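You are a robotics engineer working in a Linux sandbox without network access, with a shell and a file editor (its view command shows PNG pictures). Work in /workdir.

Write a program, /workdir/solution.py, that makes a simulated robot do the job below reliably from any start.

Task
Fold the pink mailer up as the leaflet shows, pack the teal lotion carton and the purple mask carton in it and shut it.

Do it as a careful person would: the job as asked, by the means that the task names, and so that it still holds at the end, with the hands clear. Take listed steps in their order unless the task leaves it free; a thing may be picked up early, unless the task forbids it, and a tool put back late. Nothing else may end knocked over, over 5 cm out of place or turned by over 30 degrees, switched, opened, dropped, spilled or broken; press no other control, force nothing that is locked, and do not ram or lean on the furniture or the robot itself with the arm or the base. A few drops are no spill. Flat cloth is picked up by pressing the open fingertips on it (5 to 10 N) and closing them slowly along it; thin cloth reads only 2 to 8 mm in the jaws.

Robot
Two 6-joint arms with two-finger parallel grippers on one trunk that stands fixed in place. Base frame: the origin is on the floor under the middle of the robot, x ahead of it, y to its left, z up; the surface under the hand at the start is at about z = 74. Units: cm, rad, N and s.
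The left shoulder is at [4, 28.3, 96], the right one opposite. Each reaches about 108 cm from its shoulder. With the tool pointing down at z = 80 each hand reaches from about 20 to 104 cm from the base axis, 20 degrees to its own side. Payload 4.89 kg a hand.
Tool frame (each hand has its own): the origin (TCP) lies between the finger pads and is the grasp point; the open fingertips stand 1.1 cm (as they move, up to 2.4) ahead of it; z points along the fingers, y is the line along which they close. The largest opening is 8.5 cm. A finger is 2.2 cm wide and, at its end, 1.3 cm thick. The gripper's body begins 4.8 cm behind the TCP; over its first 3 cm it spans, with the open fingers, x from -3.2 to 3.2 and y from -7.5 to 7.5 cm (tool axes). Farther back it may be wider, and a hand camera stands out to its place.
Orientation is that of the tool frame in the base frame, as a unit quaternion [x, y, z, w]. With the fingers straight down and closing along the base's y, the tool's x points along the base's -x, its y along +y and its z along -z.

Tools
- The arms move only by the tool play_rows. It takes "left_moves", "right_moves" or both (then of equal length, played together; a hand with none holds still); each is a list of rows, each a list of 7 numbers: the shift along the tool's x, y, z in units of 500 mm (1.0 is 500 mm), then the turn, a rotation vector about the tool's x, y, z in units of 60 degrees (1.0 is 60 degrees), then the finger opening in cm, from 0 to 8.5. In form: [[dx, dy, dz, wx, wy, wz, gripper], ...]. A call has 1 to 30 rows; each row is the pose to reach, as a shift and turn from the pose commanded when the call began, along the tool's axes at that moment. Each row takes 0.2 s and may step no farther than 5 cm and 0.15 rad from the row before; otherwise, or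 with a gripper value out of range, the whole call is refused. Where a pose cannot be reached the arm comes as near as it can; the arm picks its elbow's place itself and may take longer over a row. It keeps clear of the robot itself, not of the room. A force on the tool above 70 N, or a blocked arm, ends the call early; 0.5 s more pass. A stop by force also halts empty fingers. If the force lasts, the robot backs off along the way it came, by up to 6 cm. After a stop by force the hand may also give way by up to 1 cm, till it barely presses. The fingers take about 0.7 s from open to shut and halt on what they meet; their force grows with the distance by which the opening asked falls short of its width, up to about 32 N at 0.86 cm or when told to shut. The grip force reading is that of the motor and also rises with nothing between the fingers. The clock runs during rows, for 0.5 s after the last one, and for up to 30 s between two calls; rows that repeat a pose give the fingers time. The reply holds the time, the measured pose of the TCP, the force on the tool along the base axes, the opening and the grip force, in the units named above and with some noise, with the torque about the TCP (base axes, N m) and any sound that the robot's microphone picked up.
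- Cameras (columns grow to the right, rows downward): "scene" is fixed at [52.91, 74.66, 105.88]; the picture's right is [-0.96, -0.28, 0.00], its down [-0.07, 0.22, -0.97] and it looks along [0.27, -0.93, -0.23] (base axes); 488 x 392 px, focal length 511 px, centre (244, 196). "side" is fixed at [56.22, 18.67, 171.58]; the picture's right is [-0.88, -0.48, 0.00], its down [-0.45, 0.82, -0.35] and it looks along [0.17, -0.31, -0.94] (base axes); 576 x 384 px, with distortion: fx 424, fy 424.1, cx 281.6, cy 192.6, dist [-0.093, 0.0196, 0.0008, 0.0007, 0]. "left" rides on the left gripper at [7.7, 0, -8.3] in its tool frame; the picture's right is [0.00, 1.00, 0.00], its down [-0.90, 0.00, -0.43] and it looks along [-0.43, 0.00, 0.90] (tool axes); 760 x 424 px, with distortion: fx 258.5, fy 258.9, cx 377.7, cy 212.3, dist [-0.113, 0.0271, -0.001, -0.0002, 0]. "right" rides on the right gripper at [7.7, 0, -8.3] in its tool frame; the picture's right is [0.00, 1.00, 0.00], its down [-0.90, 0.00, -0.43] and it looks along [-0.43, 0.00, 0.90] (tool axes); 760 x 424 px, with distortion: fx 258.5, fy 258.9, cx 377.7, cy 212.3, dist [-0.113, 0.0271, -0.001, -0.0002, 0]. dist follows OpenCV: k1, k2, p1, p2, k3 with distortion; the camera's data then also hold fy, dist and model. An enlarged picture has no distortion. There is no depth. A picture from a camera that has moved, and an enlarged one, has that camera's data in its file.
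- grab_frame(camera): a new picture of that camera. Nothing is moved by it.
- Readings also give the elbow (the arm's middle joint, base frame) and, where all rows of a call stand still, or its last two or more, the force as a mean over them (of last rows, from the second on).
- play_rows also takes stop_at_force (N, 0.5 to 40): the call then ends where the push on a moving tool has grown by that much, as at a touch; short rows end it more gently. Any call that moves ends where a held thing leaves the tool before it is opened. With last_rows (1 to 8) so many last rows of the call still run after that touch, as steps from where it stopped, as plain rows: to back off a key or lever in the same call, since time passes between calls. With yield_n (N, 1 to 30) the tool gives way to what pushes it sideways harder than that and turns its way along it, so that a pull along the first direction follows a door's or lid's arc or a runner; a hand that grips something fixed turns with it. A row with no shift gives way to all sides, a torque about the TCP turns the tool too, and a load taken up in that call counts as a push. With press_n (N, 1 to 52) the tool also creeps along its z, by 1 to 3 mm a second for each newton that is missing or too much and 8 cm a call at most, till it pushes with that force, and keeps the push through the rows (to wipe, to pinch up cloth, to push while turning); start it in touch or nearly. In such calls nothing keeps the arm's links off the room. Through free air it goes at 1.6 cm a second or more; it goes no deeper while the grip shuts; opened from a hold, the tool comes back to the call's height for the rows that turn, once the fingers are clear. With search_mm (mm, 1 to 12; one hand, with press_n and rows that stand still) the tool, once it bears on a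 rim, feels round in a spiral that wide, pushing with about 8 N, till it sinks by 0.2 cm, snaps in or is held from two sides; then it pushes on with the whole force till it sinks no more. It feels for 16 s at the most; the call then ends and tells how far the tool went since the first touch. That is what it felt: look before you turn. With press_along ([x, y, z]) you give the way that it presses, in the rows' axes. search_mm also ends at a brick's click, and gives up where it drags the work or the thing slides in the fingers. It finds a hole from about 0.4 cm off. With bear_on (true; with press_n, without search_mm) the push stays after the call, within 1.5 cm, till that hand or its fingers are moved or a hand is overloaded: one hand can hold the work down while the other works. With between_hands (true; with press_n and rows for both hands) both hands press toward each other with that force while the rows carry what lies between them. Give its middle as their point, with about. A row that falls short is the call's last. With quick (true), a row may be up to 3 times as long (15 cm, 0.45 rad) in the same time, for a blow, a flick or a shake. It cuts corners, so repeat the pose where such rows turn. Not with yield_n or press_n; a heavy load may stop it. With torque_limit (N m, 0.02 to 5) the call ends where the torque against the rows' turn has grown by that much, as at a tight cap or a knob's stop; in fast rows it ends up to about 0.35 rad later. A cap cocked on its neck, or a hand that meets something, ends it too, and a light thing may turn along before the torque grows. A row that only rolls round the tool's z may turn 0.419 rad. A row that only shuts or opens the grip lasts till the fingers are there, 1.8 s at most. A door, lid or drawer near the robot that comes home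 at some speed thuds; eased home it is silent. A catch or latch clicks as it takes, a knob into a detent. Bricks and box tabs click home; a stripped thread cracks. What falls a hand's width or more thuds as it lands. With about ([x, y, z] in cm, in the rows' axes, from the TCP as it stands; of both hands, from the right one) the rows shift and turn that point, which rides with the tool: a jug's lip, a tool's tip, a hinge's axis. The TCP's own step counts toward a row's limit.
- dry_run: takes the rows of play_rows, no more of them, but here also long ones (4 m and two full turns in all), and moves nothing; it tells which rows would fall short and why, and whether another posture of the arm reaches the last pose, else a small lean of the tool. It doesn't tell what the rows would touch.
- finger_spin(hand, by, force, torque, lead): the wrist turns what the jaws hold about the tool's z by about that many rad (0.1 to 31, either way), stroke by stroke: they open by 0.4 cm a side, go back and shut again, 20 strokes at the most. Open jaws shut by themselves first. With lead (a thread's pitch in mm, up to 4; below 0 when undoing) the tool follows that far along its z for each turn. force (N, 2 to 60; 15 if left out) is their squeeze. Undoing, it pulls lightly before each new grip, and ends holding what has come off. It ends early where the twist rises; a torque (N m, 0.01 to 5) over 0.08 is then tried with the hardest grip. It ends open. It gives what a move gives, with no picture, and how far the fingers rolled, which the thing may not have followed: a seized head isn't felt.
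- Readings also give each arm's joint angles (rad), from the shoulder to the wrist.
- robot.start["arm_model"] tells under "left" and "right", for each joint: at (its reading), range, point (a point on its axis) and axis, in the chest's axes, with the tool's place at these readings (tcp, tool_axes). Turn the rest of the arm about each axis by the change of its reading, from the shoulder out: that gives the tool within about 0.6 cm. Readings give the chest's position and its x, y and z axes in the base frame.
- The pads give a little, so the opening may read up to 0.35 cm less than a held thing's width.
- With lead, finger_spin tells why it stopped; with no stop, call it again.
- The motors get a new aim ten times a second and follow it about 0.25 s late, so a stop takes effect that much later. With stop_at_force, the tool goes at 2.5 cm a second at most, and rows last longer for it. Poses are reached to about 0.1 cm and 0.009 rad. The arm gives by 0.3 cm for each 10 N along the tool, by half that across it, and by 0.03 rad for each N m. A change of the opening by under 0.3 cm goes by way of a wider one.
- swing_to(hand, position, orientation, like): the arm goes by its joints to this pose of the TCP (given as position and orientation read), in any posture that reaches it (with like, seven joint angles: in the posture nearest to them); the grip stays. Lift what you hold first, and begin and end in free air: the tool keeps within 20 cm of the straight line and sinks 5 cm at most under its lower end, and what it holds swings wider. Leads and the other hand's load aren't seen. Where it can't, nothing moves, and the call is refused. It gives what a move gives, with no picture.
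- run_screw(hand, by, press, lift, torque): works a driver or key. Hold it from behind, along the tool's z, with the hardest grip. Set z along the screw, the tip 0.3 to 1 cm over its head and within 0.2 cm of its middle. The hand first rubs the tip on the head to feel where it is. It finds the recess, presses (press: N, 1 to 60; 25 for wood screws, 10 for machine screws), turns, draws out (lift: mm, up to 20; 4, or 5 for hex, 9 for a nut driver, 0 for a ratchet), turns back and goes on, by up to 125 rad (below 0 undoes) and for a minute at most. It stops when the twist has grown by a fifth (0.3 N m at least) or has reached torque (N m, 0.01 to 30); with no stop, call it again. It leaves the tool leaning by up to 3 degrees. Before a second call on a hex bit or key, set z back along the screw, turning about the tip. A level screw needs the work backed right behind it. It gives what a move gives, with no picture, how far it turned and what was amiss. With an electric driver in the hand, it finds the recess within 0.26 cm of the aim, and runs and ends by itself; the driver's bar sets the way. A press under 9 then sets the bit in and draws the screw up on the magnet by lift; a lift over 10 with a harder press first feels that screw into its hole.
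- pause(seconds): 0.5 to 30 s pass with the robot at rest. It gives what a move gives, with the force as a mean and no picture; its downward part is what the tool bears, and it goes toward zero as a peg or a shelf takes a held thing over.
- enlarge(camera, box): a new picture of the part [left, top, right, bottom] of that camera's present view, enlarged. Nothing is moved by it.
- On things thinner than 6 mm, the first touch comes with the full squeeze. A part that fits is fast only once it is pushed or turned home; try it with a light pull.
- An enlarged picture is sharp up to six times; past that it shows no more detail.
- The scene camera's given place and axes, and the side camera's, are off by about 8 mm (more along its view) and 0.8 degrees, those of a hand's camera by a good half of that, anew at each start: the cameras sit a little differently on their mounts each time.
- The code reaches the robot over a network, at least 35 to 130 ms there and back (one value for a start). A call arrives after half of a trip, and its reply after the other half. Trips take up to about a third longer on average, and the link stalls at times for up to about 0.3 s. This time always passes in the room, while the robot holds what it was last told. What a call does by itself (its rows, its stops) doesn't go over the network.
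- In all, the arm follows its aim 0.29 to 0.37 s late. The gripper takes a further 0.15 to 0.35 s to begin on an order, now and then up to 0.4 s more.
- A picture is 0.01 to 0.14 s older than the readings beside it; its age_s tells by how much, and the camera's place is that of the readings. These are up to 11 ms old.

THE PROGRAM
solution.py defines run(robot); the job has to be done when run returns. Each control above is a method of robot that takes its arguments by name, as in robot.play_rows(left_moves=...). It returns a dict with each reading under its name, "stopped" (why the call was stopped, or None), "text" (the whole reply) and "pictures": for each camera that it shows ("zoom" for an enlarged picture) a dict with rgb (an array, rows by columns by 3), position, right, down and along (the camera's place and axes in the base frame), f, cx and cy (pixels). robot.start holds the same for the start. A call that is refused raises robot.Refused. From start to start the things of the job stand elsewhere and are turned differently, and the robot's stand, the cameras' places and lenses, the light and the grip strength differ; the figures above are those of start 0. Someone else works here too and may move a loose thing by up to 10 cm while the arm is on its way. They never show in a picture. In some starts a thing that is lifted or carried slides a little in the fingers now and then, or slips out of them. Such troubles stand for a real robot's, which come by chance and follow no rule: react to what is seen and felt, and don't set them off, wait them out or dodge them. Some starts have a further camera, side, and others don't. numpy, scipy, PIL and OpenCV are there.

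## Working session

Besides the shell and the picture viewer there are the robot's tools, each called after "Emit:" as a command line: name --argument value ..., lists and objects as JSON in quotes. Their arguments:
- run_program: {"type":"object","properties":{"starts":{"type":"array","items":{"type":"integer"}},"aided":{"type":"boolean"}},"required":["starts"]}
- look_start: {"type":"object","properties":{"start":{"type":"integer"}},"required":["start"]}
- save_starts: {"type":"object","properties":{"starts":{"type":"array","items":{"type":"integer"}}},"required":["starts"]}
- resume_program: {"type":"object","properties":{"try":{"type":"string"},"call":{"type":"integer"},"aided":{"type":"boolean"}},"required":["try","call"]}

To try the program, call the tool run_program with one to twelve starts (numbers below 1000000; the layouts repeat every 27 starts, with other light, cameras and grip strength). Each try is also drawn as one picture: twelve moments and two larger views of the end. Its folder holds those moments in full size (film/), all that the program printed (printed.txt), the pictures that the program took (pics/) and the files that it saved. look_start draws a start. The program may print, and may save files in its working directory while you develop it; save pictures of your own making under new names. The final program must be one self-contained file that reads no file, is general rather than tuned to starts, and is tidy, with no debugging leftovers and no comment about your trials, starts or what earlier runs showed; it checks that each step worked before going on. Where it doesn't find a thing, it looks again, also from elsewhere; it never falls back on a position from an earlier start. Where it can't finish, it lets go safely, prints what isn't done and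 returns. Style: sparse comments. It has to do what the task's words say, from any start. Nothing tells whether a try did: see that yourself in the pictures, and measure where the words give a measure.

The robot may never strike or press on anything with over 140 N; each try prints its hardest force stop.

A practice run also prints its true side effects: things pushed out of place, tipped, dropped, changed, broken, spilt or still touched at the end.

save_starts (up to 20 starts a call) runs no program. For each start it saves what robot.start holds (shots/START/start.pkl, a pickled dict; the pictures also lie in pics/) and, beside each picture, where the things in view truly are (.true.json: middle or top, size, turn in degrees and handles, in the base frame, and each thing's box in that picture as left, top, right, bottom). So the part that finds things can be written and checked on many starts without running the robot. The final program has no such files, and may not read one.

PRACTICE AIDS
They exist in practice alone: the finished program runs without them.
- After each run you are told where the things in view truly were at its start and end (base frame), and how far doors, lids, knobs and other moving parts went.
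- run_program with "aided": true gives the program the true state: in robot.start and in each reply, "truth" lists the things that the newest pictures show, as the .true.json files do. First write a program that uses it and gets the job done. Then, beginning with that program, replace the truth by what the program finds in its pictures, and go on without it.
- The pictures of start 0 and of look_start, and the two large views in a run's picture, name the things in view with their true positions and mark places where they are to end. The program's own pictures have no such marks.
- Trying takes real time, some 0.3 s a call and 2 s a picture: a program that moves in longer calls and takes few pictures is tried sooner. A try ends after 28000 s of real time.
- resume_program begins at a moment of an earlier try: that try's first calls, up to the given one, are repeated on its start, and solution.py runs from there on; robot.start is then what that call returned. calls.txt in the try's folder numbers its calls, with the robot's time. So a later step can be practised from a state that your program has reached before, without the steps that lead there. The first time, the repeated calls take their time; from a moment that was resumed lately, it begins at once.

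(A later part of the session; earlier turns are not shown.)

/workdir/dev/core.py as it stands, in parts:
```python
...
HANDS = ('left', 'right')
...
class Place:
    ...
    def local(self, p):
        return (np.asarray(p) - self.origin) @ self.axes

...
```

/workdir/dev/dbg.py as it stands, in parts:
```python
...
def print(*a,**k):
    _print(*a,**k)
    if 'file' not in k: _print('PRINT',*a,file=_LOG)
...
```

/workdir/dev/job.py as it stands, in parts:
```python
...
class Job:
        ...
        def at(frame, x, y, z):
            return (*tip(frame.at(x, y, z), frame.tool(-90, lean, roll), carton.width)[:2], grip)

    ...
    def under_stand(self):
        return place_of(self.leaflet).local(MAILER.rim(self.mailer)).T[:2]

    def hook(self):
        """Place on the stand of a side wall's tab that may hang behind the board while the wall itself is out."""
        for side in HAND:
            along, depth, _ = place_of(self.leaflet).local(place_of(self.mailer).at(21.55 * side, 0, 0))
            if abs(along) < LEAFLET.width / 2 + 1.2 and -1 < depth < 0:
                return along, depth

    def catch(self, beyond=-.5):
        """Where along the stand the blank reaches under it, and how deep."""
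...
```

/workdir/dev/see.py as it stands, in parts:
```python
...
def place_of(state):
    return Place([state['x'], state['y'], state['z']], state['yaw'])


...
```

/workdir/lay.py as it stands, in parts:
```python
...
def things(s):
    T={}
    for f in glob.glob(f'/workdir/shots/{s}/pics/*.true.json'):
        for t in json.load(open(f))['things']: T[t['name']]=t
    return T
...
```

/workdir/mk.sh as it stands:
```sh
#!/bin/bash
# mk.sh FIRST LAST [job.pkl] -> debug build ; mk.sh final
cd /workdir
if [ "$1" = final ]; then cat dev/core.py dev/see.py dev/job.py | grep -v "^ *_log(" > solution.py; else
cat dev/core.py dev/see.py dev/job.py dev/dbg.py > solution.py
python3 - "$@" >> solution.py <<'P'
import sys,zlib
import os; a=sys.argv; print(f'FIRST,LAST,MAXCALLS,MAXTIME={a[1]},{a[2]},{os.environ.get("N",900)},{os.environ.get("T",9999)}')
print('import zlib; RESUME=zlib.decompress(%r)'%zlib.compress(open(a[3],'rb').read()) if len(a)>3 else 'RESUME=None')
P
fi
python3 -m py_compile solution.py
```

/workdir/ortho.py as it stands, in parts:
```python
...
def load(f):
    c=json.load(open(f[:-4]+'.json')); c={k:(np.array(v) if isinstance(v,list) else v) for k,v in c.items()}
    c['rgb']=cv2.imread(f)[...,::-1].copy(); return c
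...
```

```bash
cd /workdir && sed -n 1,62p dev/job.py && sed -n 350,835p dev/job.py
```

```text
SURVEY = [((22, 62, 37), (-90, 10, 0)), ((22, 76, 34), (0, 0, 90)), ((22, 76, 34), (0, 0, -90))]
SECOND_SURVEY = [((36, 60, 40), (-90, 15, 0)), ((13, 64, 41), (-90, 15, 0)), ((34, 72, 37), (0, 0, 90))]
PRESS_POINTS = [(18.5, 0), (-18.5, 0), (12, 0), (-12, 0), (0, -8.5), (6, -8.5), (-6, -8.5), (0, 23.5),
                (5, 18.5), (-5, 18.5), (0, 13), (6, 8), (-6, 8), (6, 0), (-6, 0)]
MIDDLE = (0, 4.5, 0)
HANDLES = {'front': 5.5, 'left inner': 2.5, 'right inner': 2.5}
BOARD_POSES = [(0, 0, 1), (0, 23, 2.6), (22, 0, 1.4), (40, 0, 1.6)]
FREE = {'x': 9, 'y': 9, 'yaw': 20}
ROLLED = {'outer': 90, 'top': 84, 'inner': 96, 'front ear': 90, 'back ear': 90}
LIDS = [{'lid': a, 'flap': b} for a, b in ((90, 88), (0, 45), (30, 50), (58, 65), (0, 0), (25, 0), (55, 0))]


def flap_crease(lid):
    return vec(5.3 - 9.96 * sin(lid), 6.22 + 9.96 * cos(lid))


def on_wall(frame, out, up, tilt, grip=SHUT):
    """Pose with the jaws astride a wall that stands at this tilt on the frame's x axis."""
    return (*tip(frame.at(0, -out, up), frame.tool(-90, 90 - tilt, 90))[:2], grip)


def on_board(leaflet, along, height, lean, twist=0., grip=SHUT):
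    """Pose with the fingertips against the leaflet's board."""
    board, slope = place_of(leaflet), LEAFLET.slope
    normal = board.dir(0, -sin(slope), cos(slope))
    point = board.at(along, height * cos(slope), .4 + height * sin(slope))
    return against(point, normal, rotv(normal * np.radians(-twist)) @ board.tool(-90, lean), grip)


def rear_of(leaflet):
    return max(place_of(leaflet).at(side * LEAFLET.width / 2, LEAFLET.depth, 0)[0] for side in HAND)


def within_reach(side, p):
    return np.hypot(p[0] - 4, p[1] + 28.3 * side) < 91


def on_side(side, angles):
    return {f'{HAND[side]} {part}': angle for part, angle in angles.items()}


def looseness(state):
    """How far each entry of the mailer's state may be from what is expected."""
    spread = dict(FREE)
    for wall in ('front', 'back'):
        if state.get(wall):
            spread[wall] = 8
            spread.update({f'{h} {wall} ear': 12 for h in HANDS if not state.get(h + ' outer')})
    if state.get('back'):
        spread.update({part: 12 if abs(state.get(part, 0)) > 20 else 2 for part in ('lid', 'flap', 'left wing', 'right wing')})
    spread.update({h + ' outer': 4 for h in HANDS if state.get(h + ' outer')})
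    spread.update({h + ' inner': 10 for h in HANDS if state.get(h + ' inner') and not state.get(h + ' outer')})
    return spread


def near(a, b, distance, angle):
    return np.linalg.norm((a.origin - b.origin)[:2]) < distance and abs(wrap(a.yaw - b.yaw)) < angle


class Job:
    # Freeing the blank from the leaflet's stand

    def under_stand(self):
        return place_of(self.leaflet).local(MAILER.rim(self.mailer)).T[:2]

    def hook(self):
        """Place on the stand of a side wall's tab that may hang behind the board while the wall itself is out."""
        for side in HAND:
            along, depth, _ = place_of(self.leaflet).local(place_of(self.mailer).at(21.55 * side, 0, 0))
            if abs(along) < LEAFLET.width / 2 + 1.2 and -1 < depth < 0:
                return along, depth

    def catch(self, beyond=-.5):
        """Where along the stand the blank reaches under it, and how deep."""
        if not self.leaflet:
            return None
        x, y = self.under_stand()
        under = (np.abs(x) < LEAFLET.width / 2) & (y > beyond)
        if not under.any():
            return self.hook()
        depth = y[under].max()
        ends = x[under & (y > min(.2, depth - .1)) & ((y < 1.2) | (np.abs(x) > LEAFLET.width / 2 - .7))]
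        middle = (ends.min() + ends.max()) / 2 if len(ends) else x[under].mean()
        return np.clip(x[under][y[under].argmax()], middle - 2, middle + 2), depth

    def catch_point(self):
        return place_of(self.leaflet).at(self.catch()[0], 0, 0)

    def crease(self, wall):
        """Frame on the middle of a wall's crease, its y pointing into the blank."""
        blank, (_, point, (x, y), _) = place_of(self.mailer), PANELS[wall]
        return Place(blank.at(*point, CARD / 2), blank.yaw + np.degrees(np.arctan2(x, -y)))

    def far_wall(self):
        def merit(crease):
            return crease.dir(0, 1, 0) @ (unit(self.catch_point() - crease.origin) + vec(.5, 0, 0))

        return max(HANDLES, key=lambda wall: merit(self.crease(wall)))

    def skew(self, wall):
        return wrap(self.leaflet['yaw'] - self.crease(wall).yaw)

    def handle(self):
        """Point of the front wall's crease from which the pull is nearly square to the wall."""
        crease, half = self.crease('front'), HANDLES['front']
        x, y, _ = crease.local(self.catch_point())
        slant = np.tan(np.radians(.3 * self.skew('front')))
        low, high = (-half, half - 3.5) if slant > 0 else (3.5 - half, half)
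        return Place(crease.at(np.clip(x + y * slant, low, high), 0, 0), crease.yaw)

    def near_end(self, wall):
        crease = self.crease(wall)
        return Place(crease.at(-HANDLES[wall] * np.clip(8 * crease.dir(1, 0, 0)[0], -1, 1), 0, 0), crease.yaw)

    def see_both(self):
        self.locate(*[{'front': angle} for angle in (55, 18) if self.mailer.get('front')])
        if not self.see_leaflet(self.views):
            self.leaflet = None
            if not any(self.see_leaflet(self.tour(stops)) for stops in (SURVEY[:1], SECOND_SURVEY)):
                self.leaflet = dict(self.home)
                raise Trouble('the leaflet is not seen')

    def track(self, point):
        """A caught blank may creep by itself: look again and note how fast this point of it goes."""
        before, then = point(), self.seen
        if self.see_mailer(self.look(), good=.4):
            self.speed = (point() - before) / (self.seen - then + .5)
        if np.linalg.norm(self.speed) > 1.3:
            self.speed = np.zeros(3)
            raise Trouble('the mailer has moved')

    def shortfall(self, wall):
        end = self.near_end(wall)
        return end.at(0, -2.4, 0)[0] + abs(end.dir(1.1, 0, 0)[0]) + .5 - self.edge + 5 * self.speed[0]

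    def make_room(self, by):
        """Set aside the cartons that blank and stand would meet on this way."""
        x, y = Plan.local(place_of(self.leaflet))
        both = Plan.cover(MAILER, self.mailer) | (np.abs(x) < LEAFLET.width / 2 + 2) & (y > -4) & (y < LEAFLET.depth)
        swept = np.any([np.roll(both, (2 * t * by[1::-1]).astype(int), (0, 1)) for t in np.linspace(0, 1, 16)], axis=0)
        for carton, state in list(self.cartons.items()):
            if swept[Plan.cover(carton, state)].any():
                self.set_aside(carton, Plan.distance(swept) < 3)

    def draw_out(self, wall):
        """Slide the blank, and the stand with it, until the wall overhangs the table."""
        def aside():
            y = self.crease(wall).origin[1] - self.spot.origin[1]
            return y - np.clip(y, -14, 14)

        self.make_room(vec(-max(self.shortfall(wall), 0) - 3, -aside(), 0))
        for extra in range(3, 11):
            _log('  NOTE draw', wall, self.catch() and round(self.shortfall(wall), 1), self.speed[:2])
            if not self.catch() or self.shortfall(wall) < 0:
                return
            blank = place_of(self.mailer)
            self.slide(Place(blank.origin - vec(1.1 * self.shortfall(wall) + extra + 14 * max(self.speed[0], 0), aside(), 0), blank.yaw), caught=True)
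            self.leaflet.update(state_of(Place(place_of(self.leaflet).origin + place_of(self.mailer).origin - blank.origin, self.leaflet['yaw'])), z=self.top)
            if self.speed[0] > .25 and self.shortfall(wall) < -3:
                return
            self.see_both()
        raise Trouble('the blank does not slide')

    def take_wall(self, side):
        """Bend the overhanging front wall upright and seat the fingertips in its crease, where it cannot pull out."""
        arms, hand, wall = self.arms, HAND[side], 'front'
        arms.go(hand, shifted(on_wall(self.near_end(wall).on(side), 3, .2, 50, OPEN), 9 * UP + 3 * self.speed), step=4.5, settle=1)
        self.track(lambda: self.crease(wall).origin)
        frame = Place(self.near_end(wall).origin + 4 * self.speed, self.crease(wall).yaw, side)
        out = max(-.4, (frame.origin[0] + abs(frame.dir(1.1, 0, 0)[0]) + .4 - self.edge) / frame.dir(0, 1, 0)[0] - 3.4)
        if out > 1.1:
            raise Trouble('the blank has crept back onto the table')
        self.mailer[wall] = 100
        arms.go(hand, on_wall(frame, 3, .2, 50, OPEN))
        arms.go(hand, on_wall(frame, out, .2, 50, OPEN), on_wall(frame, out + .2, 1.5, 50, 7.5), on_wall(frame, 1.2, 1.9, 50), step=.7, settle=2)
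        arms.grip(hand, SHUT)
        seat = Place(np.maximum(frame.origin, [self.edge + 2.5, -99, 0]), frame.yaw, side)
        arms.go(hand, on_wall(frame, 0, 3.4, 90), on_wall(seat, 0, 3.4, 90), step=1, turn=.1)
        self.pinch(hand)
        arms.go(hand, on_wall(seat, 0, 3.4, 90, .9), on_wall(seat, 0, 3.4, 90, .9), on_wall(seat, 0, -.15, 90, .9), step=.5, settle=2)
        self.seat(seat)
        self.move_both(seat.origin - self.near_end(wall).origin)

    def retake_wall(self, frame):
        """Take the raised wall anew, from above or from elsewhere along its crease."""
        arms, hand, wide = self.arms, HAND[frame.side], on_wall(frame, .7, .6, 85, 8)
        across, _, height = frame.local(arms.fingertips(hand))
        arms.go(hand, shifted(wide, frame.dir(across, 0, 0) if height < 3 else 8 * UP), settle=3)
        arms.go(hand, wide, on_wall(frame, 0, .2, 90), step=1.5, settle=1)
        self.seat(frame)

    def seat(self, frame):
        self.pinch(HAND[frame.side])
        self.arms.go(HAND[frame.side], on_wall(frame, 0, -.1 if frame.origin[0] > self.edge + 1 else .3, 100), turn=.1)
        self.grasp = frame

    def move_both(self, by):
        for state in (self.mailer, self.leaflet):
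            state.update(x=state['x'] + by[0], y=state['y'] + by[1])

    def draw_by(self, distance):
        """Move the held blank, and the stand with it, toward the robot."""
        frame = Place(self.grasp.origin - vec(distance, 0, 0), self.grasp.yaw, self.grasp.side)
        self.arms.go(HAND[frame.side], on_wall(self.grasp, 0, .4, 100), on_wall(frame, 0, .4, 100), step=1.2)
        self.seat(frame)

    def watch(self, along):
        """Look at blank and stand while one hand holds the wall."""
        arms, side = self.arms, -self.grasp.side
        board = place_of(self.leaflet).on(side)
        beside = 13 + max(board.local(self.grasp.origin)[0], side * along)
        for back in (13, 22):
            pose = tip(board.at(beside + back - 13, -back, 5 + back), board.tool(-35, 28), OPEN)
            if arms.move({HAND[side]: [pose]}, settle=2):
                arms.wait(.5)
            arms.aim[HAND[side]] = (*arms.pose(HAND[side]), OPEN)
            views = self.look(HAND[side])
            if self.see_mailer(views, good=.4) and self.see_leaflet(views):
                return
        raise Trouble('the blank and the stand are not both seen')

    def reach_board(self, along, turns, grip, advance, shifts):
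        """Pose of the free hand on the board; first draws the work nearer by the least of these shifts that puts it in reach."""
        side = -self.grasp.side
        for nearer in shifts:
            for lean, twist, height in BOARD_POSES[1::-1] if self.mailer.get('front') else BOARD_POSES:
                pose, by = on_board(self.leaflet, along, height, lean, twist * side, grip), vec(-nearer, 0, 0)
                if self.arms.reaches(HAND[side], *[shifted(swung(pose, self.catch_point(), UP, t), by + advance) for t in (0, min(turns), max(turns))]):
                    if abs(nearer) > .5:
                        self.draw_by(nearer)
                        self.move_both(by)
                    return shifted(pose, by)
        raise Trouble('the leaflet is out of reach')

    def meet_board(self, pose):
        arms, hand, ahead = self.arms, HAND[-self.grasp.side], place_of(self.leaflet).dir(0, 1, 0)
        arms.go(hand, shifted(pose, 6 * UP - ahead), shifted(pose, -1.2 * ahead))
        arms.touch(hand, shifted(pose, 1.5 * ahead), step=.5)
        return arms.aim[hand]

    def leave_board(self, turn):
        """Take the free hand off the board, which it has turned some part of this far."""
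        arms, hand, board, catch = self.arms, HAND[-self.grasp.side], place_of(self.leaflet), self.catch_point()
        ahead = rz(turn) @ board.dir(0, 1, 0)
        arms.go(hand, shifted(arms.aim[hand], -1.2 * ahead), shifted(arms.aim[hand], 7 * UP - ahead), step=2)
        self.leaflet.update(state_of(Place(catch + rz(turn * .6) @ (board.origin - catch), board.yaw + turn * .6)))

    def strain(self, along, way, turns, hard, grip=OPEN):
        """Draw blank and stand apart along this way while the hand on the board twists the stand through these turns.

        For a hard pull the holding hand presses on the table, which adds friction to its pinch, and the other hand advances.
        """
        arms, holder, hand = self.arms, HAND[self.grasp.side], HAND[-self.grasp.side]
        least = min(self.grasp.origin[0] - self.edge - 2.5, max(rear_of(self.leaflet) - rear_of(self.home) + 2, 0))
        stop = self.meet_board(self.reach_board(along, turns, grip, (4.5 if hard else 1) * way, np.arange(least, 15, 1.2)))
        catch, seated, limit = self.catch_point(), arms.aim[holder], np.clip(self.catch()[1] + 5.5, 7, 8.5 if hard else 10)
        pressed, press = hard and self.grasp.origin[0] > self.edge + 1, np.interp(self.strength, [38, 56], [46, 26])
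        held, aid, swing = (shifted(seated, -press / 40 * UP), 8 + .38 * press, 4) if pressed else (shifted(seated, .3 * UP), 0, 8)
        arms.go(holder, held, step=.5, settle=1)
        turn, drawn, step, phase, pulls = 0, 0, 1.4, 0, []
        while len(pulls) < (50 if hard else 30) and drawn < limit and phase < len(turns):
            twist = np.clip(turns[phase] - turn, -swing, swing)
            turn, drawn = turn + twist, drawn + step
            if pressed and held[0][2] > seated[0][2] - 3:
                held = shifted(held, np.clip((arms.force(holder)[2] - press) / 25, -.5, .3) * UP)
            stopped = arms.move({holder: [shifted(held, -drawn * way * (not pressed))],
                                 hand: [shifted(swung(stop, catch, UP, turn), drawn * way * pressed)]}, step=.7, turn=.1, settle=2)
            pull, gap = -arms.force(hand) @ way, arms.opening(holder)
            pulls.append(pull)
            _log(f"  PULL {turn:.0f} {turn:.0f}:{drawn - pull / 16:.1f} P{pull:.0f},{arms.force(holder) @ way:.0f},{arms.force(hand) @ np.cross(UP, way):.0f},{arms.force(hand)[2]:.0f} g{gap:.2f} M{arms.last[hand + '_moment'][2]:.1f} A{arms.force(holder) @ np.cross(UP, way):.0f},{arms.force(holder)[2]:.0f}", stopped or '')
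            if gap > .7:
                self.strength = np.clip(pull - aid - 3, self.strength - 22, self.strength - 2).clip(30)
            if stopped or not .1 < gap < 1.3 or len(pulls) > 2 and max(pulls[-2:]) < 5:
< truncated lines 276-284 >
...(room / 18, -.6, 1.1 if pull < 22 else .5 if hard else .9)
        slack = max(-arms.force(hand) @ way, 0) / 16 * way
        by = (slack + arms.aim[holder][0] - held[0]) * [1, 1, 0] * (not pressed)
        arms.move({holder: [arms.aim[holder], shifted(seated, by)], hand: [shifted(arms.aim[hand], -slack * pressed)]}, step=1)
        self.leave_board(turn)
        self.grasp = Place(self.grasp.origin + by, self.grasp.yaw, self.grasp.side)
        self.mailer.update(state_of(Place(place_of(self.mailer).origin + by, self.mailer['yaw'])))

    def work_loose(self, hard):
        """Twisting walks the flap out; it must stay askew, and once it sits square in the joint it needs a long lever."""
        side, board, crease, skew = self.grasp.side, place_of(self.leaflet), self.crease('front'), self.skew('front')
        lever = hard and abs(skew) < 7
        place = Place(crease.at(-side * HANDLES['front'], 0, 0), crease.yaw) if lever else self.handle()
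        if not near(place, self.grasp, 2, 7) or not .15 < self.arms.opening(HAND[side]) < .6:
            self.retake_wall(place.on(side))
            _log('  NOTE regrip')
        _log('  NOTE', 'lever' if lever else 'hard' if hard else 'soft')
        if lever:
            along = np.clip(board.local(place.origin)[0] - 12.5 * side, -18.5, 18.5)
            return self.strain(along, unit((board.at(along, 0, 0) - place.origin) * [1, 1, 0]), (0, 0, 0), hard, SHUT)
        way = unit((self.catch_point() - self.grasp.origin) * [1, 1, 0])
        square = np.degrees(np.arcsin(np.cross(board.dir(0, 1, 0), way)[2]))
        swing = np.copysign(14, square)
        turns = square + vec(-np.clip(square, -11, 11), *(swing, -swing) * (5 if hard else 2), 0)
        turns = np.copysign(np.maximum((skew + turns) * np.sign(skew), 10), skew) - skew
        self.strain(np.clip(self.catch()[0], -15.5, 15.5), way, turns, hard)

    def pull_by_front(self, side):
        arms, along, depths = self.arms, self.catch()[0], []
        if self.mailer.get('front', 0) > 35:
            self.retake_wall(self.handle().on(side))
            self.mailer['front'] = 100
        else:
            self.take_wall(side)
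        while True:
            self.watch(along)
            _log('  NOTE held', HAND[side], 't', round(arms.last['time']), self.grasp.origin[:2].round(), self.crease('front').local(self.grasp.origin)[:2].round(1), 'skew', round(self.skew('front')), self.catch() and self.crease('front').local(self.catch_point())[:2].round(1), 'str', round(self.strength))
            if not self.catch():
                break
            along, depth = self.catch()
            depths.append(depth)
            if len(depths) > 6 and min(depths[-6:]) > min(depths[:-6]) - .3:
                break
            self.work_loose(hard=any(np.diff(depths) > -1.2))
        stuck = self.catch()
        if self.grasp.origin[0] < self.edge + 1:
            self.set_down()
        arms.grip(HAND[side], 8)
        arms.shift(HAND[side], 12 * UP)
        if stuck:
            raise Defeat("the blank is stuck fast in the leaflet's stand")

    def take_corner(self, wall, side):
        """Pinch an overhanging side wall level: creased out of turn, it would not roll in later."""
        arms, hand, corner = self.arms, HAND[side], self.near_end(wall).at(0, -3.9, 0)
        for toward in (-45, -30, -20):
            R = self.spot.on(side).tool(toward, 86, toward)
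            pinch = (*tip(corner + 1.3 * R[:, 2], R)[:2], 5)
            way = shifted(backed(pinch, 5), 14 * UP), backed(pinch, 5)
            if arms.reaches(hand, *way, pinch):
                break
        else:
            raise Trouble("the blank's corner is out of reach")
        _log('  NOTE pinch', corner, toward)
        arms.go(hand, *way)
        arms.ease(hand, pinch)
        self.pinch(hand)
        self.grasp = Place(corner, self.crease(wall).yaw, side)

    def tug(self, wall, force):
        """Push the stand off the held blank, rocking it so that the wall's tab leaves the joint before its corner."""
        arms, holder, hand = self.arms, HAND[self.grasp.side], HAND[-self.grasp.side]
        catch, askew, drawn = self.catch_point(), np.sign(self.skew(wall)), 1
        way, turns = unit((catch - self.grasp.origin) * [1, 1, 0]), askew * np.tile([0, 0, 0, 4, 7, 7, 2, -4], 3)
        stop = self.meet_board(self.reach_board(np.clip(self.catch()[0] + 2 * askew, -15.5, 15.5), turns, OPEN, 4 * way, [0]))
        for turn in turns:
            stopped = arms.move({hand: [shifted(swung(stop, catch, UP, turn), drawn * way)]}, step=.7, turn=.1, settle=4)
            pull = -arms.force(hand) @ way
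            _log(f"  PULL {turn:.0f} {turn:.0f}:{drawn - pull / 16:.1f} P{pull:.0f},{arms.force(holder) @ way:.0f},{arms.force(hand) @ np.cross(UP, way):.0f},{arms.force(hand)[2]:.0f} g{arms.opening(holder):.2f} M{arms.last[hand + '_moment'][2]:.1f} A{arms.force(holder) @ np.cross(UP, way):.0f},{arms.force(holder)[2]:.0f}", stopped or '')
            if stopped or drawn - pull / 16 > 4.5 or arms.opening(holder) < .1:
                break
            drawn += np.clip((force - pull) / 18, -.6, .8)
        arms.move({hand: [shifted(arms.aim[hand], -max(pull, 0) / 16 * way)]}, step=1)
        self.leave_board(0)
        if arms.opening(holder) < .1:
            raise Trouble('the blank has slipped out of the fingers')

    def pull_by_side(self, wall, side):
        along = self.catch()[0]
        self.take_corner(wall, side)
        for force in (21, 21, 27, 33, 39, 45, None):
            self.watch(along)
            _log('  NOTE held', HAND[side], 't', round(self.arms.last['time']), self.crease(wall).local(self.grasp.origin)[:2].round(1), 'skew', round(self.skew(wall)), force)
            if not force or not self.catch():
                break
            along = self.catch()[0]
            self.tug(wall, force)
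        self.let_go(HAND[side], 5, 6)
        self.arms.shift(HAND[side], 14 * UP)

    def pull_free(self):
        """One hand holds the blank by the wall opposite the catch while the other works the stand off it."""
        wall = 'front' if self.mailer.get('front') else self.far_wall()
        if self.mailer.get(wall, 0) <= 35:
            self.draw_out(wall)
        if self.catch():
            hold = self.handle() if wall == 'front' else self.crease(wall)
            side = 1 if .8 * place_of(self.leaflet).at(self.catch()[0], -14, 0)[1] > hold.origin[1] else -1
            if wall == 'front':
                self.pull_by_front(side)
            else:
                self.pull_by_side(wall, side)

    def set_down(self):
        """Bring the held blank back over the table, as far as the stand leaves room, and always far enough to lie there."""
        x, y = self.under_stand()
        room = 30 if self.catch() else -y[np.abs(x) < LEAFLET.width / 2 + 3].max(initial=-30) - 3.5
        by = max(min(self.edge + 2.5 - self.grasp.origin[0], room), self.edge + 4 - place_of(self.mailer).at(*MIDDLE)[0], 0)
        self.draw_by(-by)
        self.mailer['x'] += by

    def push_leaflet(self):
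        ahead = place_of(self.leaflet).dir(0, 1, 0)
        now, goal = ([on_board(state, 13 * side, 4.5, 45) for side in HAND] for state in (self.leaflet, self.home))
        self.arms.both(*([shifted(pose, 8 * UP - 5 * ahead), shifted(pose, -2 * ahead)] for pose in now))
        self.arms.move({h: [a, shifted(b, -.5 * ahead)] for h, a, b in zip(HANDS, now, goal)}, step=1, stop_at_force=20)
        self.leaflet = {**self.home, 'x': (self.home['x'] + self.leaflet['x']) / 2}
        self.arms.both(*([shifted(self.arms.aim[h], by) for by in (-3 * ahead, 8 * UP - 8 * ahead)] for h in HANDS))

    def flatten(self):
        """One fingertip pins the blank while the other rocks down on the wall that served as a handle."""
        blank, crease = place_of(self.mailer), self.crease('front')
        overhang = self.edge - crease.origin[0]
        if overhang > 1:
            return self.slide(Place(blank.origin + vec(overhang + 3, 0, 0), blank.yaw))
        frame = crease.on(-1 if crease.origin[1] > 0 else 1)
        arms, hand, flat = self.arms, HAND[frame.side], tip(frame.at(0, .8, -.35), frame.tool(0, 0, 90), 7.5)
        way = [swung(flat, frame.at(0, 5.2, 0), np.cross(frame.dir(0, -1, 0), UP), a) for a in (36, 24, 12, 0)]
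        arms.go(hand, shifted(way[0], 10 * UP), shifted(way[0], 2 * UP))
        arms.go(hand, *way, step=.6, turn=.08)
        arms.wait(8)
        self.lift_off(hand)

    def free_blank(self):
        def seen(test):
            return lambda: self.see_both() or test()

        def back():
            return near(place_of(self.leaflet), place_of(self.home), 3.2, 12) or self.leaflet['x'] > self.home['x'] - 1

        if not self.catch():
            return
        try:
            self.persist('free the blank from the leaflet', self.pull_free, seen(lambda: not self.catch(.3)), 4)
        finally:
            if not seen(back)():
                self.persist('put the leaflet back', self.push_leaflet, seen(back))
        if self.mailer.get('front', 0) > 30:
            self.persist('flatten the blank', self.flatten, seen(lambda: self.mailer['front'] < 30), 4)

    # Moving the mailer

    def plan_stroke(self, blank, goal, haste=1):
        """Largest part of the way to the goal that two fingertips pressed on the blank can slide it."""
        start, end, turn = blank.at(*MIDDLE), goal.at(*MIDDLE), wrap(goal.yaw - blank.yaw)
        if np.linalg.norm(end - start) > 5 and abs(turn) > 15:
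            turn = 0.
        best = None
        for part in np.linspace(1, .1, 10):
            if abs(turn * part) > 62:
                continue
            way = []
            for t in np.linspace(0, part, 9):
                yaw = blank.yaw + turn * t
                way.append(Place(start + (end - start) * t - rz(yaw) @ MIDDLE, yaw))
            tracks = [np.array([w.at(x, y, CARD) for w in way]) for x, y in PRESS_POINTS]
            tracks = [t for t in tracks if t[:, 0].min() > self.edge + 2.5 and t[:, 0].max() < max(self.edge + 30, 86)]
            for a in [t for t in tracks if all(within_reach(-1, p) for p in t)]:
                for b in [t for t in tracks if all(within_reach(1, p) for p in t)]:
                    span = np.linalg.norm(a[0] - b[0])
                    score = part ** haste * min(span, 34) ** 1.5 + .01 * span
                    if (a - b)[:, 1].min() > 15 and (best is None or score > best[0]):
                        best = score, way, (a, b), turn * part
        if best is None:
            raise Trouble('the blank is out of reach')
        return best[1:]

    def slide(self, goal, caught=False):
        arms, blank = self.arms, place_of(self.mailer)
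        way, tracks, turn = self.plan_stroke(blank, goal, 3 if caught else 1)
        ways = []
        for side, track in zip(HAND, tracks):
            rolls = np.linspace(-turn / 2, turn / 2, len(track)) * side
            ways.append([against(p, UP, self.spot.on(side).tool(-45, 24, r)) for p, r in zip(track, rolls)])
        arms.both(*([shifted(w[0], 11 * UP)] for w in ways), settle=2)
        if caught:
            self.track(lambda: place_of(self.mailer).at(*MIDDLE))
            lead = place_of(self.mailer).origin - blank.origin + 4 * self.speed
            ways = [[shifted(p, lead * (1 - k / (len(w) - 1))) for k, p in enumerate(w)] for w in ways]
        else:
            self.confirm()
        arms.both(*([shifted(w[0], 2.5 * UP)] for w in ways), step=2.5)
        if arms.move({h: [shifted(w[0], .6 * UP)] for h, w in zip(HANDS, ways)}, step=1, stop_at_force=5):
            raise Trouble('something lies on the blank')
        ways, done, self.seen = {h: [shifted(p, -.75 * UP) for p in w] for h, w in zip(HANDS, ways)}, 0, arms.last['time'] + 2
        for _ in range(6 if caught else 2):
            stopped = (arms.move({h: w[done:done + 1] for h, w in ways.items()}, step=.4, settle=1)
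                       or arms.move({h: w[done + 1:] for h, w in ways.items()}, step=1.5 if caught else .8, settle=1))
            done = np.argmin([np.linalg.norm(p[0] - arms.aim['left'][0]) + np.linalg.norm(q[0] - arms.aim['right'][0]) for p, q in zip(*ways.values())])
            _log('  TEXT', stopped)
            if not stopped or 'force' not in stopped or done == len(way) - 1:
                break
        self.mailer.update(state_of(way[done]))
        arms.run({h: [shifted(arms.aim[h], rise * UP) for rise in (.75, 1.5, 2.8, 11)] for h in HANDS})

    def bring_to_edge(self):
        def in_place():
            blank = self.locate()
            off = blank.origin - self.reversed.origin
            self.see_leaflet(self.views)
            for carton in self.cartons:
                self.see_carton(carton, self.views, 12)
            return abs(wrap(blank.yaw - self.reversed.yaw)) < 6 and abs(off[0]) < 1.5 and abs(off[1]) < 2.5

        def stroke():
            if self.catch(.6):
                self.free_blank()
            self.clear_way()
            self.slide(self.reversed)

        self.free_blank()
        if not in_place():
            self.persist('slide the blank to the edge', stroke, in_place, 8)

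    def carry(self):
        """Carry the mailer by its upright tuck flap to where its front wall overhangs the table."""
        arms, box, goal = self.arms, place_of(self.mailer), self.spot
        side = -1 if box.origin[1] > 0 else 1
        hand, turn = HAND[side], wrap(goal.yaw - box.yaw)
        if abs(turn) > 150 and turn * side > 0:
            turn -= 360 * side
        rolls = [wrap(box.yaw + k) for k in (0, 180)]
        R = rz(min(rolls, key=lambda r: max(abs(r), abs(r + turn)) - .3 * side * r)) @ DOWN
        flap = MAILER.point(self.mailer, 'flap', 0, 26.5)
        arms.go(hand, shifted(arms.aim[hand], 6 * UP), tip(flap + 6 * UP, R, OPEN), tip(flap + 1 * UP, R, OPEN))
        arms.ease(hand, tip(flap - 3.2 * UP, R, OPEN))
        self.pinch(hand)
        held = box.local(arms.aim[hand][0]) * [1, 0, 1] + [0, 5.45, 0]
        way = [(Place(goal.origin, box.yaw + turn * t).at(*held) + 1.2 * UP, rz(turn * t) @ R, SHUT) for t in np.linspace(0, 1, 2 + int(abs(turn) / 16))]
        arms.go(hand, shifted(arms.aim[hand], 1.2 * UP), *way, shifted(way[-1], -1.2 * UP), step=1.6, turn=.1, settle=1, carrying=True)
        self.mailer.update(state_of(goal))
        arms.grip(hand, OPEN)
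        arms.shift(hand, 7 * UP)

    def put_in_place(self, depth=3.5, angle=9):
        def in_place():
            off = place_of(self.mailer).origin - self.spot.origin
            return abs(off[0]) < depth and abs(off[1]) < 3.5 and abs(wrap(self.mailer['yaw'] - self.spot.yaw)) < angle

        if not in_place() and max(abs(self.mailer.get(part, 0)) for part in ('lid', 'flap')) < 15:
            self.persist('carry the mailer into place', self.carry, lambda: self.locate() and in_place(), 4)
        return place_of(self.mailer)

    # Holding
```

```bash
cd /workdir && sed -n 560,575p dev/job.py | cut -c1-220; python3 - <<'E'
import re
s=open('dev/job.py').read()
s=s.replace("    spread.update({h + ' inner': 10 for h in HANDS if state.get(h + ' inner') and not state.get(h + ' outer')})\n","")
open('dev/job.py','w').write(s)
E
N=1100 T=1300 ./mk.sh 0 11; cat mock.py | head -60; timeout 500 python3 t25.py 2>&1 | tail -30
```

```text
            if gap > .7:
                self.strength = np.clip(pull - aid - 3, self.strength - 22, self.strength - 2).clip(30)
            if stopped or not .1 < gap < 1.3 or len(pulls) > 2 and max(pulls[-2:]) < 5:
                break
            wanted = min(self.strength + aid, 62 if hard else 44 + 4 * phase, pull if gap > .6 else 99)
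            jammed = phase and -arms.last[hand + '_moment'][2] * np.sign(twist) > .037 * pull > .9
            if jammed or abs(turn - turns[phase]) < .1 and (pull > wanted - 5 or phase and twist or len(pulls) > 6 + 4 * hard):
                phase += 1
                if hard and (jammed or not twist):
                    arms.wait(6)
            room = min(wanted + arms.force(hand) @ way, 65 - max(np.linalg.norm(arms.force(h)) for h in HANDS))
            step = np.clip(room / 18, -.6, 1.1 if pull < 22 else .5 if hard else .9)
        slack = max(-arms.force(hand) @ way, 0) / 16 * way
        by = (slack + arms.aim[holder][0] - held[0]) * [1, 1, 0] * (not pressed)
        arms.move({holder: [arms.aim[holder], shifted(seated, by)], hand: [shifted(arms.aim[hand], -slack * pressed)]}, step=1)
        self.leave_board(turn)
"""Kinematic stand-in for the robot: catches Python errors and over-long rows, lists the parking plans."""
import sys,pickle,glob
exec(open('/workdir/vt.py').read()); exec(open('/workdir/dev/job.py').read())
class Mock:
    class Refused(Exception): pass
    def __init__(s,n):
        s.start=pickle.load(open(f'/workdir/shots/{n}/start.pkl','rb')); s.r={k:v for k,v in s.start.items() if k not in('pictures',)}; s.r['stopped']=None; s.t=0
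        s.p={h:(vec(*s.r[h+'_position']),Rot.from_quat(s.r[h+'_orientation']).as_matrix()) for h in HANDS}
        s.files=sorted(glob.glob(f'/workdir/runs/031_start{n}/pics/*.png'))[-6:]; s.k=0
    def play_rows(s,**k):
        for h in HANDS:
            if h+'_moves' not in k: continue
            p0,R0=p,R=s.p[h]; assert 1<=len(k[h+'_moves'])<=30
            for row in k[h+'_moves']:
                q,Q=p0+R0@vec(*row[:3])*50,R0@rotv(vec(*row[3:6])*np.pi/3)
                assert np.linalg.norm(q-p)<5 and np.linalg.norm(turn_between(R,Q))<.15; p,R=q,Q
                assert abs(split(R)[2])<2.5,np.degrees(split(R))
            s.p[h]=p,R; g=row[6]
            s.r.update({h+'_position':list(p),h+'_orientation':list(Rot.from_matrix(R).as_quat()),h+'_opening':{0:.3,4:5,2.4:3.4}.get(round(g,2),g)})
        s.t+=.6+.2*len(k.get('left_moves') or k['right_moves']); return dict(s.r)
    def pause(s,seconds): s.t+=seconds; return dict(s.r)
    def dry_run(s,**k): return {'text':'every row is in reach'}
    def grab_frame(s,camera):
        s.k+=1; return {'pictures':{camera:pic(s.files[(s.k-1)%6])}}
if __name__=='__main__':
    sv=Job.survey
    def survey(j):
        sv(j); print('edge',j.edge,j.spot.origin)
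        Job.see_mailer=lambda j,v,o=({},),r=0: j.mailer.update(o[0]) or True
        Job.see_carton=lambda *a: True; Job.look=lambda j,*h:[None]; Job.is_inside=lambda *a:True
    Job.survey=survey; pk=Job.park
    def park(j,c,z): a=fmt(j.cartons[c]); pk(j,c,z); print('park',c.colour,a,'->',fmt(j.cartons[c]))
    Job.park=park; sl=Job.slide
    def slide(j): sl(j); print('slide',fmt(j.mailer))
    Job.slide=slide
    m=Mock(int(sys.argv[1])); t=time.time(); run(m); print(m.t,time.time()-t)
  NOTE draw left inner 4.0 [0. 0.]
  NOTE draw left inner -3.4 [0. 0.]
  NOTE pinch [47.28  3.28 74.12] -45
  NOTE held left t 22 [ 2.5 -3.9] skew 27 21
  NOTE held left t 71 [ 2.5 -3.9] skew 27 21
SystemExit() 119.39999999999989
  NOTE draw front 16.5 [0. 0.]
  NOTE draw front -4.7 [0. 0.]
  NOTE held left t 39 [56. -1.] [ 5.5 -0. ] skew 38 [-6.3 25.3] str 56
  NOTE regrip
  NOTE soft
   strain 15.5 [ 0.9  -0.43 -0.  ] [-15. -28. -12. -28. -12. -26.]
  NOTE held left t 71 [52.  8.] [-1.3  0. ] skew 30 None str 56
  NOTE draw front 9.1 [0. 0.]
  NOTE draw front -2.6 [0. 0.]
  NOTE held left t 34 [ 56. -10.] [3.8 0. ] skew 16 [-5.6 29.9] str 56
  NOTE regrip
  NOTE soft
   strain 5.8 [ 1. -0. -0.] [-0. -6.  3. -6.  3. -6.]
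  NOTE held left t 63 [50. -3.] [-3.1 -0. ] skew 0 [-2. 28.] str 56
  NOTE regrip
  NOTE lever
   strain 14.0 [ 0.87 -0.49  0.  ] [0 0 0]
SystemExit() 117.00000000000003
ears ok
```

```bash
cd /workdir && cat > t26.py <<'E'
__name__='x'; exec(open('mock.py').read())
L=pickle.load(open('leaflets.pkl','rb'))
for s in range(27):
    try: T=things(s)
    except Exception as e: print(s,e); continue
    m=T['pink mailer']; j=Job.__new__(Job)
    j.mailer=dict(x=m['centre'][0],y=m['centre'][1],z=74,yaw=m['yaw']); j.leaflet=dict(L[s],z=74)
    x,y=j.under_stand()
    print(s, j.catch() and np.round(j.catch(),1), j.hook(), round(y[np.abs(x)<21].max(initial=-99),1), [place_of(j.leaflet).local(place_of(j.mailer).at(21.55*k,0,0))[:2].round(1) for k in (1,-1)])
E
python3 t26.py
```

```text
0 [-2.2  3.8] None 3.8 [array([ 24.1, -11.4]), array([-13.3, -32.9])]
1 None None -7.0 [array([-18.7, -39.6]), array([ 13. , -10.3])]
2 None None -7.0 [array([-25.8, -14.9]), array([ 16. , -25.6])]
3 None None -10.4 [array([-24.5, -17.4]), array([ 16.4, -30.8])]
4 [-8.   2.3] None 2.3 [array([-3.8,  0.3]), array([-23.2, -38.2])]
5 None None -9.3 [array([-12.6, -17. ]), array([ 29.1, -28.3])]
6 [5.8 1.7] None 1.7 [array([ 25. , -31.3]), array([-16.4, -19.3])]
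7 None None -9.1 [array([ 29.7, -34.9]), array([-13.4, -36.8])]
8 None None -4.9 [array([ 19.5, -17.7]), array([-15.8, -42.4])]
9 None None -7.2 [array([ 19.2, -18.7]), array([-14.9, -45.1])]
10 None None -1.2 [array([ 23.4, -39.1]), array([-10.6, -12.6])]
11 None None -7.4 [array([-19. , -48.3]), array([-0.8, -9.3])]
12 None None -11.5 [array([-21.7, -34.8]), array([ 17.6, -17. ])]
13 [17.   4.9] None 4.9 [array([ 26.7, -33. ]), array([-7.4, -6.6])]
14 [0.1 3.7] None 3.7 [array([ -6.1, -39.3]), array([2.6, 2.9])]
15 None None -15.1 [array([-13.1, -41.3]), array([ 23.8, -19. ])]
16 None None -4.6 [array([ 20.5, -42.9]), array([-11.4, -13.8])]
17 [-14.4   7. ] None 7.0 [array([  9.5, -11.8]), array([-30.5, -27.8])]
18 [13.8  1.5] None 1.5 [array([18.1,  0.1]), array([  3.7, -40.5])]
19 None None -4.6 [array([ 11.5, -47.6]), array([ 2.5, -5.5])]
20 None None -11.6 [array([  7.7, -13.7]), array([ 28. , -51.7])]
21 [12.8  0.8] None 0.8 [array([16.9, -1.4]), array([ -3.7, -39.2])]
22 [-6.3  6.1] None 6.1 [array([19.9, -9.1]), array([-17.5, -30.6])]
23 [-0.7  1.8] None 1.8 [array([  1.7, -36.6]), array([-27.5,  -4.9])]
24 None None -9.3 [array([ -3.9, -10.1]), array([-12. , -52.4])]
25 None None -2.9 [array([ 36.8, -18.7]), array([ -1.1, -39.4])]
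26 None None -4.1 [array([ 14. , -41.6]), array([-21.5, -17.1])]
```

Emit:
run_program --starts '[129,156,126,121,148,166,149,108,114,125,130,131]' --aided true

```text
start 129: the program ran to its end; ended at 336 s after 209 calls; force stops 2, the hardest at 70 N; side effects: none; picture: runs/070_start129/film.png
truly, at the start (base frame, cm): pink mailer middle [79.9, -11.4, 74.2], turned -42.0 degrees; teal lotion carton middle [74.8, 21.8, 74.9], turned 128.0 degrees; pink mailer inside top [80.1, -11.1, 74.4], turned -42.0 degrees; purple mask carton middle [84.3, -35.9, 74.9], turned 76.0 degrees; pink mailer left inner wall middle [66.0, 1.0, 74.3], turned to 0.1 degrees (shut 90.0, open 0.0); pink mailer left wall top middle [68.5, -1.2, 74.3], turned to 0.0 degrees (shut 90.0, open 0.0); teal colour bowl middle [70.3, -53.0, 76.6], turned 20.0 degrees; pink mailer left outer wall middle [71.0, -3.4, 74.2], turned to 0.0 degrees (shut 90.0, open 0.0); pink mailer left back ear middle [77.2, 1.8, 74.3], turned to -0.0 degrees (shut 90.0, open 0.0); pink mailer left front ear middle [66.5, -10.2, 74.2], turned to 0.2 degrees (shut 90.0, open 0.0); pink mailer left lid wing middle [83.3, 7.4, 74.2], turned to -0.0 degrees (shut 90.0, open 0.0); pink colour bowl middle [87.3, -54.0, 76.6], turned -20.0 degrees; pink mailer front wall middle [74.4, -17.5, 74.2], turned to 0.8 degrees (shut 90.0, open 0.0); pink mailer right front ear middle [82.5, -24.5, 74.2], turned to 0.3 degrees (shut 90.0, open 0.0); pink mailer back wall middle [85.3, -5.2, 74.3], turned to -1.0 degrees (shut 90.0, open 0.0)
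truly, at the end (base frame, cm): pink mailer middle [89.0, -13.2, 74.2], turned 0.0 degrees; teal lotion carton middle [72.0, 28.1, 74.9], turned 180.0 degrees; pink mailer inside top [89.0, -12.8, 74.4], turned 0.0 degrees; purple mask carton middle [80.1, -40.0, 74.9], turned 0.0 degrees; pink mailer left inner wall middle [70.5, -13.3, 74.2], turned to -0.0 degrees (shut 90.0, open 0.0); pink mailer left wall top middle [73.8, -13.3, 74.2], turned to 0.1 degrees (shut 90.0, open 0.0); pink mailer left front ear middle [78.4, -21.3, 74.1], turned to 0.1 degrees (shut 90.0, open 0.0); teal colour bowl middle [70.3, -53.0, 76.6], turned 20.0 degrees; clamp bar middle [78.0, 44.8, 75.4], turned 0.0 degrees; pink mailer left outer wall middle [77.1, -13.3, 74.2], turned to -0.1 degrees (shut 90.0, open 0.0); clamp bar middle [78.0, 49.0, 75.4], turned 0.0 degrees; bar rest middle [78.0, 49.0, 74.5], turned 0.0 degrees; clamp bar middle [78.0, 53.2, 75.4], turned 0.0 degrees; pink mailer left back ear middle [78.2, -5.2, 74.3], turned to 0.3 degrees (shut 90.0, open 0.0)
truly, parts that move: pink mailer left inner wall turns from 90 (shut) to 0 (open) degrees: 0.1 at the start, -1 to 7.2 on the way, -0 at the end; pink mailer left wall top turns from 90 (shut) to 0 (open) degrees: 0 at the start, -3.7 to 1.1 on the way, 0.1 at the end; pink mailer left outer wall turns from 90 (shut) to 0 (open) degrees: 0 at the start, -1.8 to 0.6 on the way, -0.1 at the end; pink mailer left back ear turns from 90 (shut) to 0 (open) degrees: -0 at the start, -0.1 to 0.8 on the way, 0.3 at the end; pink mailer left front ear turns from 90 (shut) to 0 (open) degrees: 0.2 at the start, 0 to 1.4 on the way, 0.1 at the end; pink mailer left lid wing turns from 90 (shut) to 0 (open) degrees: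 -0 at the start, -0.2 to 1.3 on the way, 0.6 at the end; pink mailer front wall turns from 90 (shut) to 0 (open) degrees: 0.8 at the start, 0.4 to 1.1 on the way, 0.7 at the end; pink mailer right front ear turns from 90 (shut) to 0 (open) degrees: 0.3 at the start, 0.1 to 1.4 on the way, 0.5 at the end
free the blank from the leaflet: the blank has slipped out of the fingers
free the blank from the leaflet: the blank has slipped out of the fingers
free the blank from the leaflet: the blank has slipped out of the fingers
free the blank from the leaflet: the leaflet is out of reach
Stopped: could not free the blank from the leaflet. Not done: fold the back wall up, fold the front wall up, fold the right ears in, fold the left ears in, lock the left side wall, lock the right side wall, pack the teal lotion carton, pack the purple mask carton, fold the right wing in, fold the left wing in, shut the lid.

start 156: the program ran to its end; ended at 321 s after 200 calls; force stops 3, the hardest at 70 N; side effects: none; picture: runs/070_start156/film.png
truly, at the start (base frame, cm): pink mailer middle [79.9, -11.4, 74.2], turned -42.0 degrees; teal lotion carton middle [74.8, 21.8, 74.9], turned 128.0 degrees; pink mailer inside top [80.2, -11.1, 74.4], turned -42.0 degrees; purple mask carton middle [84.3, -35.9, 74.9], turned 76.0 degrees; pink mailer left inner wall middle [66.0, 0.9, 74.2], turned to 0.1 degrees (shut 90.0, open 0.0); pink mailer left wall top middle [68.5, -1.3, 74.2], turned to 0.0 degrees (shut 90.0, open 0.0); teal colour bowl middle [70.3, -53.0, 76.6], turned 20.0 degrees; pink mailer front wall middle [74.5, -17.5, 74.1], turned to 0.7 degrees (shut 90.0, open 0.0); pink mailer left front ear middle [66.5, -10.3, 74.1], turned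 to 0.2 degrees (shut 90.0, open 0.0); pink mailer left outer wall middle [71.0, -3.5, 74.2], turned to 0.0 degrees (shut 90.0, open 0.0); pink mailer left back ear middle [77.2, 1.7, 74.3], turned to -0.0 degrees (shut 90.0, open 0.0); pink mailer right front ear middle [82.6, -24.6, 74.2], turned to 0.3 degrees (shut 90.0, open 0.0); pink mailer left lid wing middle [83.3, 7.3, 74.2], turned to -0.0 degrees (shut 90.0, open 0.0)
truly, at the end (base frame, cm): pink mailer middle [87.7, -15.4, 74.2], turned -14.0 degrees; teal lotion carton middle [72.0, 25.9, 74.9], turned -180.0 degrees; pink mailer inside top [87.8, -15.0, 74.4], turned -14.0 degrees; purple mask carton middle [80.1, -40.0, 74.9], turned 0.0 degrees; pink mailer left front ear middle [75.3, -20.7, 74.2], turned to 0.0 degrees (shut 90.0, open 0.0); pink mailer left inner wall middle [69.6, -11.0, 74.3], turned to -2.2 degrees (shut 90.0, open 0.0); pink mailer left wall top middle [72.8, -11.8, 74.3], turned to 0.4 degrees (shut 90.0, open 0.0); teal colour bowl middle [70.3, -53.0, 76.6], turned 20.0 degrees; pink mailer left outer wall middle [76.1, -12.6, 74.3], turned to 0.8 degrees (shut 90.0, open 0.0); clamp bar middle [78.0, 44.8, 75.4], turned 0.0 degrees; clamp bar middle [78.0, 49.0, 75.4], turned 0.0 degrees; bar rest middle [78.0, 49.0, 74.5], turned 0.0 degrees; pink mailer front wall middle [85.8, -23.3, 74.1], turned to 0.7 degrees (shut 90.0, open 0.0); clamp bar middle [78.0, 53.2, 75.4], turned 0.0 degrees; pink mailer left back ear middle [79.1, -5.0, 74.3], turned to 0.4 degrees (shut 90.0, open 0.0)
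truly, parts that move: pink mailer left inner wall turns from 90 (shut) to 0 (open) degrees: 0.1 at the start, -2.7 to 4.2 on the way, -2.2 at the end; pink mailer left wall top turns from 90 (shut) to 0 (open) degrees: 0 at the start, -0.4 to 0.7 on the way, 0.4 at the end; pink mailer front wall turns from 90 (shut) to 0 (open) degrees: 0.7 at the start, 0.5 to 1.1 on the way, 0.7 at the end; pink mailer left front ear turns from 90 (shut) to 0 (open) degrees: 0.2 at the start, 0 to 1.4 on the way, 0 at the end; pink mailer left outer wall turns from 90 (shut) to 0 (open) degrees: 0 at the start, -1.6 to 0.9 on the way, 0.8 at the end; pink mailer left back ear turns from 90 (shut) to 0 (open) degrees: -0 at the start, -0.1 to 0.9 on the way, 0.4 at the end; pink mailer right front ear turns from 90 (shut) to 0 (open) degrees: 0.3 at the start, 0.3 to 1.4 on the way, 0.5 at the end; pink mailer left lid wing turns from 90 (shut) to 0 (open) degrees: -0 at the start, -0 to 1.3 on the way, 0.6 at the end
free the blank from the leaflet: the blank has slipped out of the fingers
free the blank from the leaflet: the blank has slipped out of the fingers
free the blank from the leaflet: the blank has slipped out of the fingers
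free the blank from the leaflet: the leaflet is out of reach
Stopped: could not free the blank from the leaflet. Not done: fold the back wall up, fold the front wall up, fold the right ears in, fold the left ears in, lock the left side wall, lock the right side wall, pack the teal lotion carton, pack the purple mask carton, fold the right wing in, fold the left wing in, shut the lid.

start 126: the program crashed; ended at 1302 s after 809 calls; force stops 1, the hardest at 70 N; side effects: care box left inner is still touched; picture: runs/070_start126/film.png
truly, at the start (base frame, cm): pink mailer middle [79.7, -14.8, 74.3], turned -17.0 degrees; teal lotion carton middle [72.8, 18.6, 74.9], turned -29.0 degrees; pink mailer inside top [79.8, -14.4, 74.4], turned -17.0 degrees; purple mask carton middle [70.1, -33.6, 74.9], turned -5.0 degrees; teal colour bowl middle [65.3, -48.0, 76.6], turned 20.0 degrees; pink mailer left front ear middle [67.1, -19.4, 74.2], turned to 0.0 degrees (shut 90.0, open 0.0); pink mailer left lid wing middle [75.0, 3.6, 74.5], turned to -0.0 degrees (shut 90.0, open 0.0); pink mailer front wall middle [77.3, -22.6, 74.2], turned to 0.6 degrees (shut 90.0, open 0.0); pink mailer left wall top middle [65.1, -10.4, 74.3], turned to -0.0 degrees (shut 90.0, open 0.0); pink mailer left inner wall middle [61.9, -9.4, 74.3], turned to -0.0 degrees (shut 90.0, open 0.0); pink mailer left outer wall middle [68.3, -11.4, 74.3], turned to -0.0 degrees (shut 90.0, open 0.0); pink mailer left back ear middle [71.8, -4.0, 74.4], turned to -0.0 degrees (shut 90.0, open 0.0); pink colour bowl middle [82.3, -49.0, 76.6], turned -20.0 degrees; pink mailer right front ear middle [87.6, -25.7, 74.2], turned to 0.0 degrees (shut 90.0, open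 0.0); pink mailer tuck flap middle [86.7, 8.0, 74.5], turned to -0.0 degrees (shut 90.0, open 0.0); pink mailer lid middle [84.4, 0.7, 74.5], turned to -0.0 degrees (shut 90.0, open 0.0)
truly, at the end (base frame, cm): pink mailer middle [68.8, -18.0, 74.2], turned -23.0 degrees; teal lotion carton middle [72.9, 22.1, 74.9], turned 0.0 degrees; pink mailer inside top [68.9, -17.7, 74.3], turned -23.0 degrees; purple mask carton middle [69.6, -35.9, 74.9], turned -11.0 degrees; pink mailer left inner wall middle [51.6, -10.9, 74.3], turned to 3.3 degrees (shut 90.0, open 0.0); pink mailer left wall top middle [54.6, -12.1, 74.1], turned to -0.1 degrees (shut 90.0, open 0.0); pink mailer left outer wall middle [57.8, -13.4, 74.2], turned to -0.1 degrees (shut 90.0, open 0.0); pink mailer left front ear middle [55.7, -21.3, 74.2], turned to 0.1 degrees (shut 90.0, open 0.0); pink mailer left back ear middle [61.9, -6.5, 74.2], turned to 0.3 degrees (shut 90.0, open 0.0); pink mailer front wall middle [65.6, -25.6, 74.2], turned to 0.1 degrees (shut 90.0, open 0.0); pink mailer left lid wing middle [65.8, 0.8, 74.2], turned to 0.4 degrees (shut 90.0, open 0.0); teal colour bowl middle [65.3, -48.0, 76.6], turned 20.0 degrees; pink mailer back wall middle [71.9, -10.4, 74.2], turned to -0.0 degrees (shut 90.0, open 0.0); pink mailer right front ear middle [75.6, -29.6, 74.2], turned to -0.0 degrees (shut 90.0, open 0.0); pink mailer lid middle [75.0, -3.0, 74.2], turned to 0.1 degrees (shut 90.0, open 0.0); pink mailer right outer wall middle [79.7, -22.6, 74.3], turned to 1.5 degrees (shut 90.0, open 0.0)
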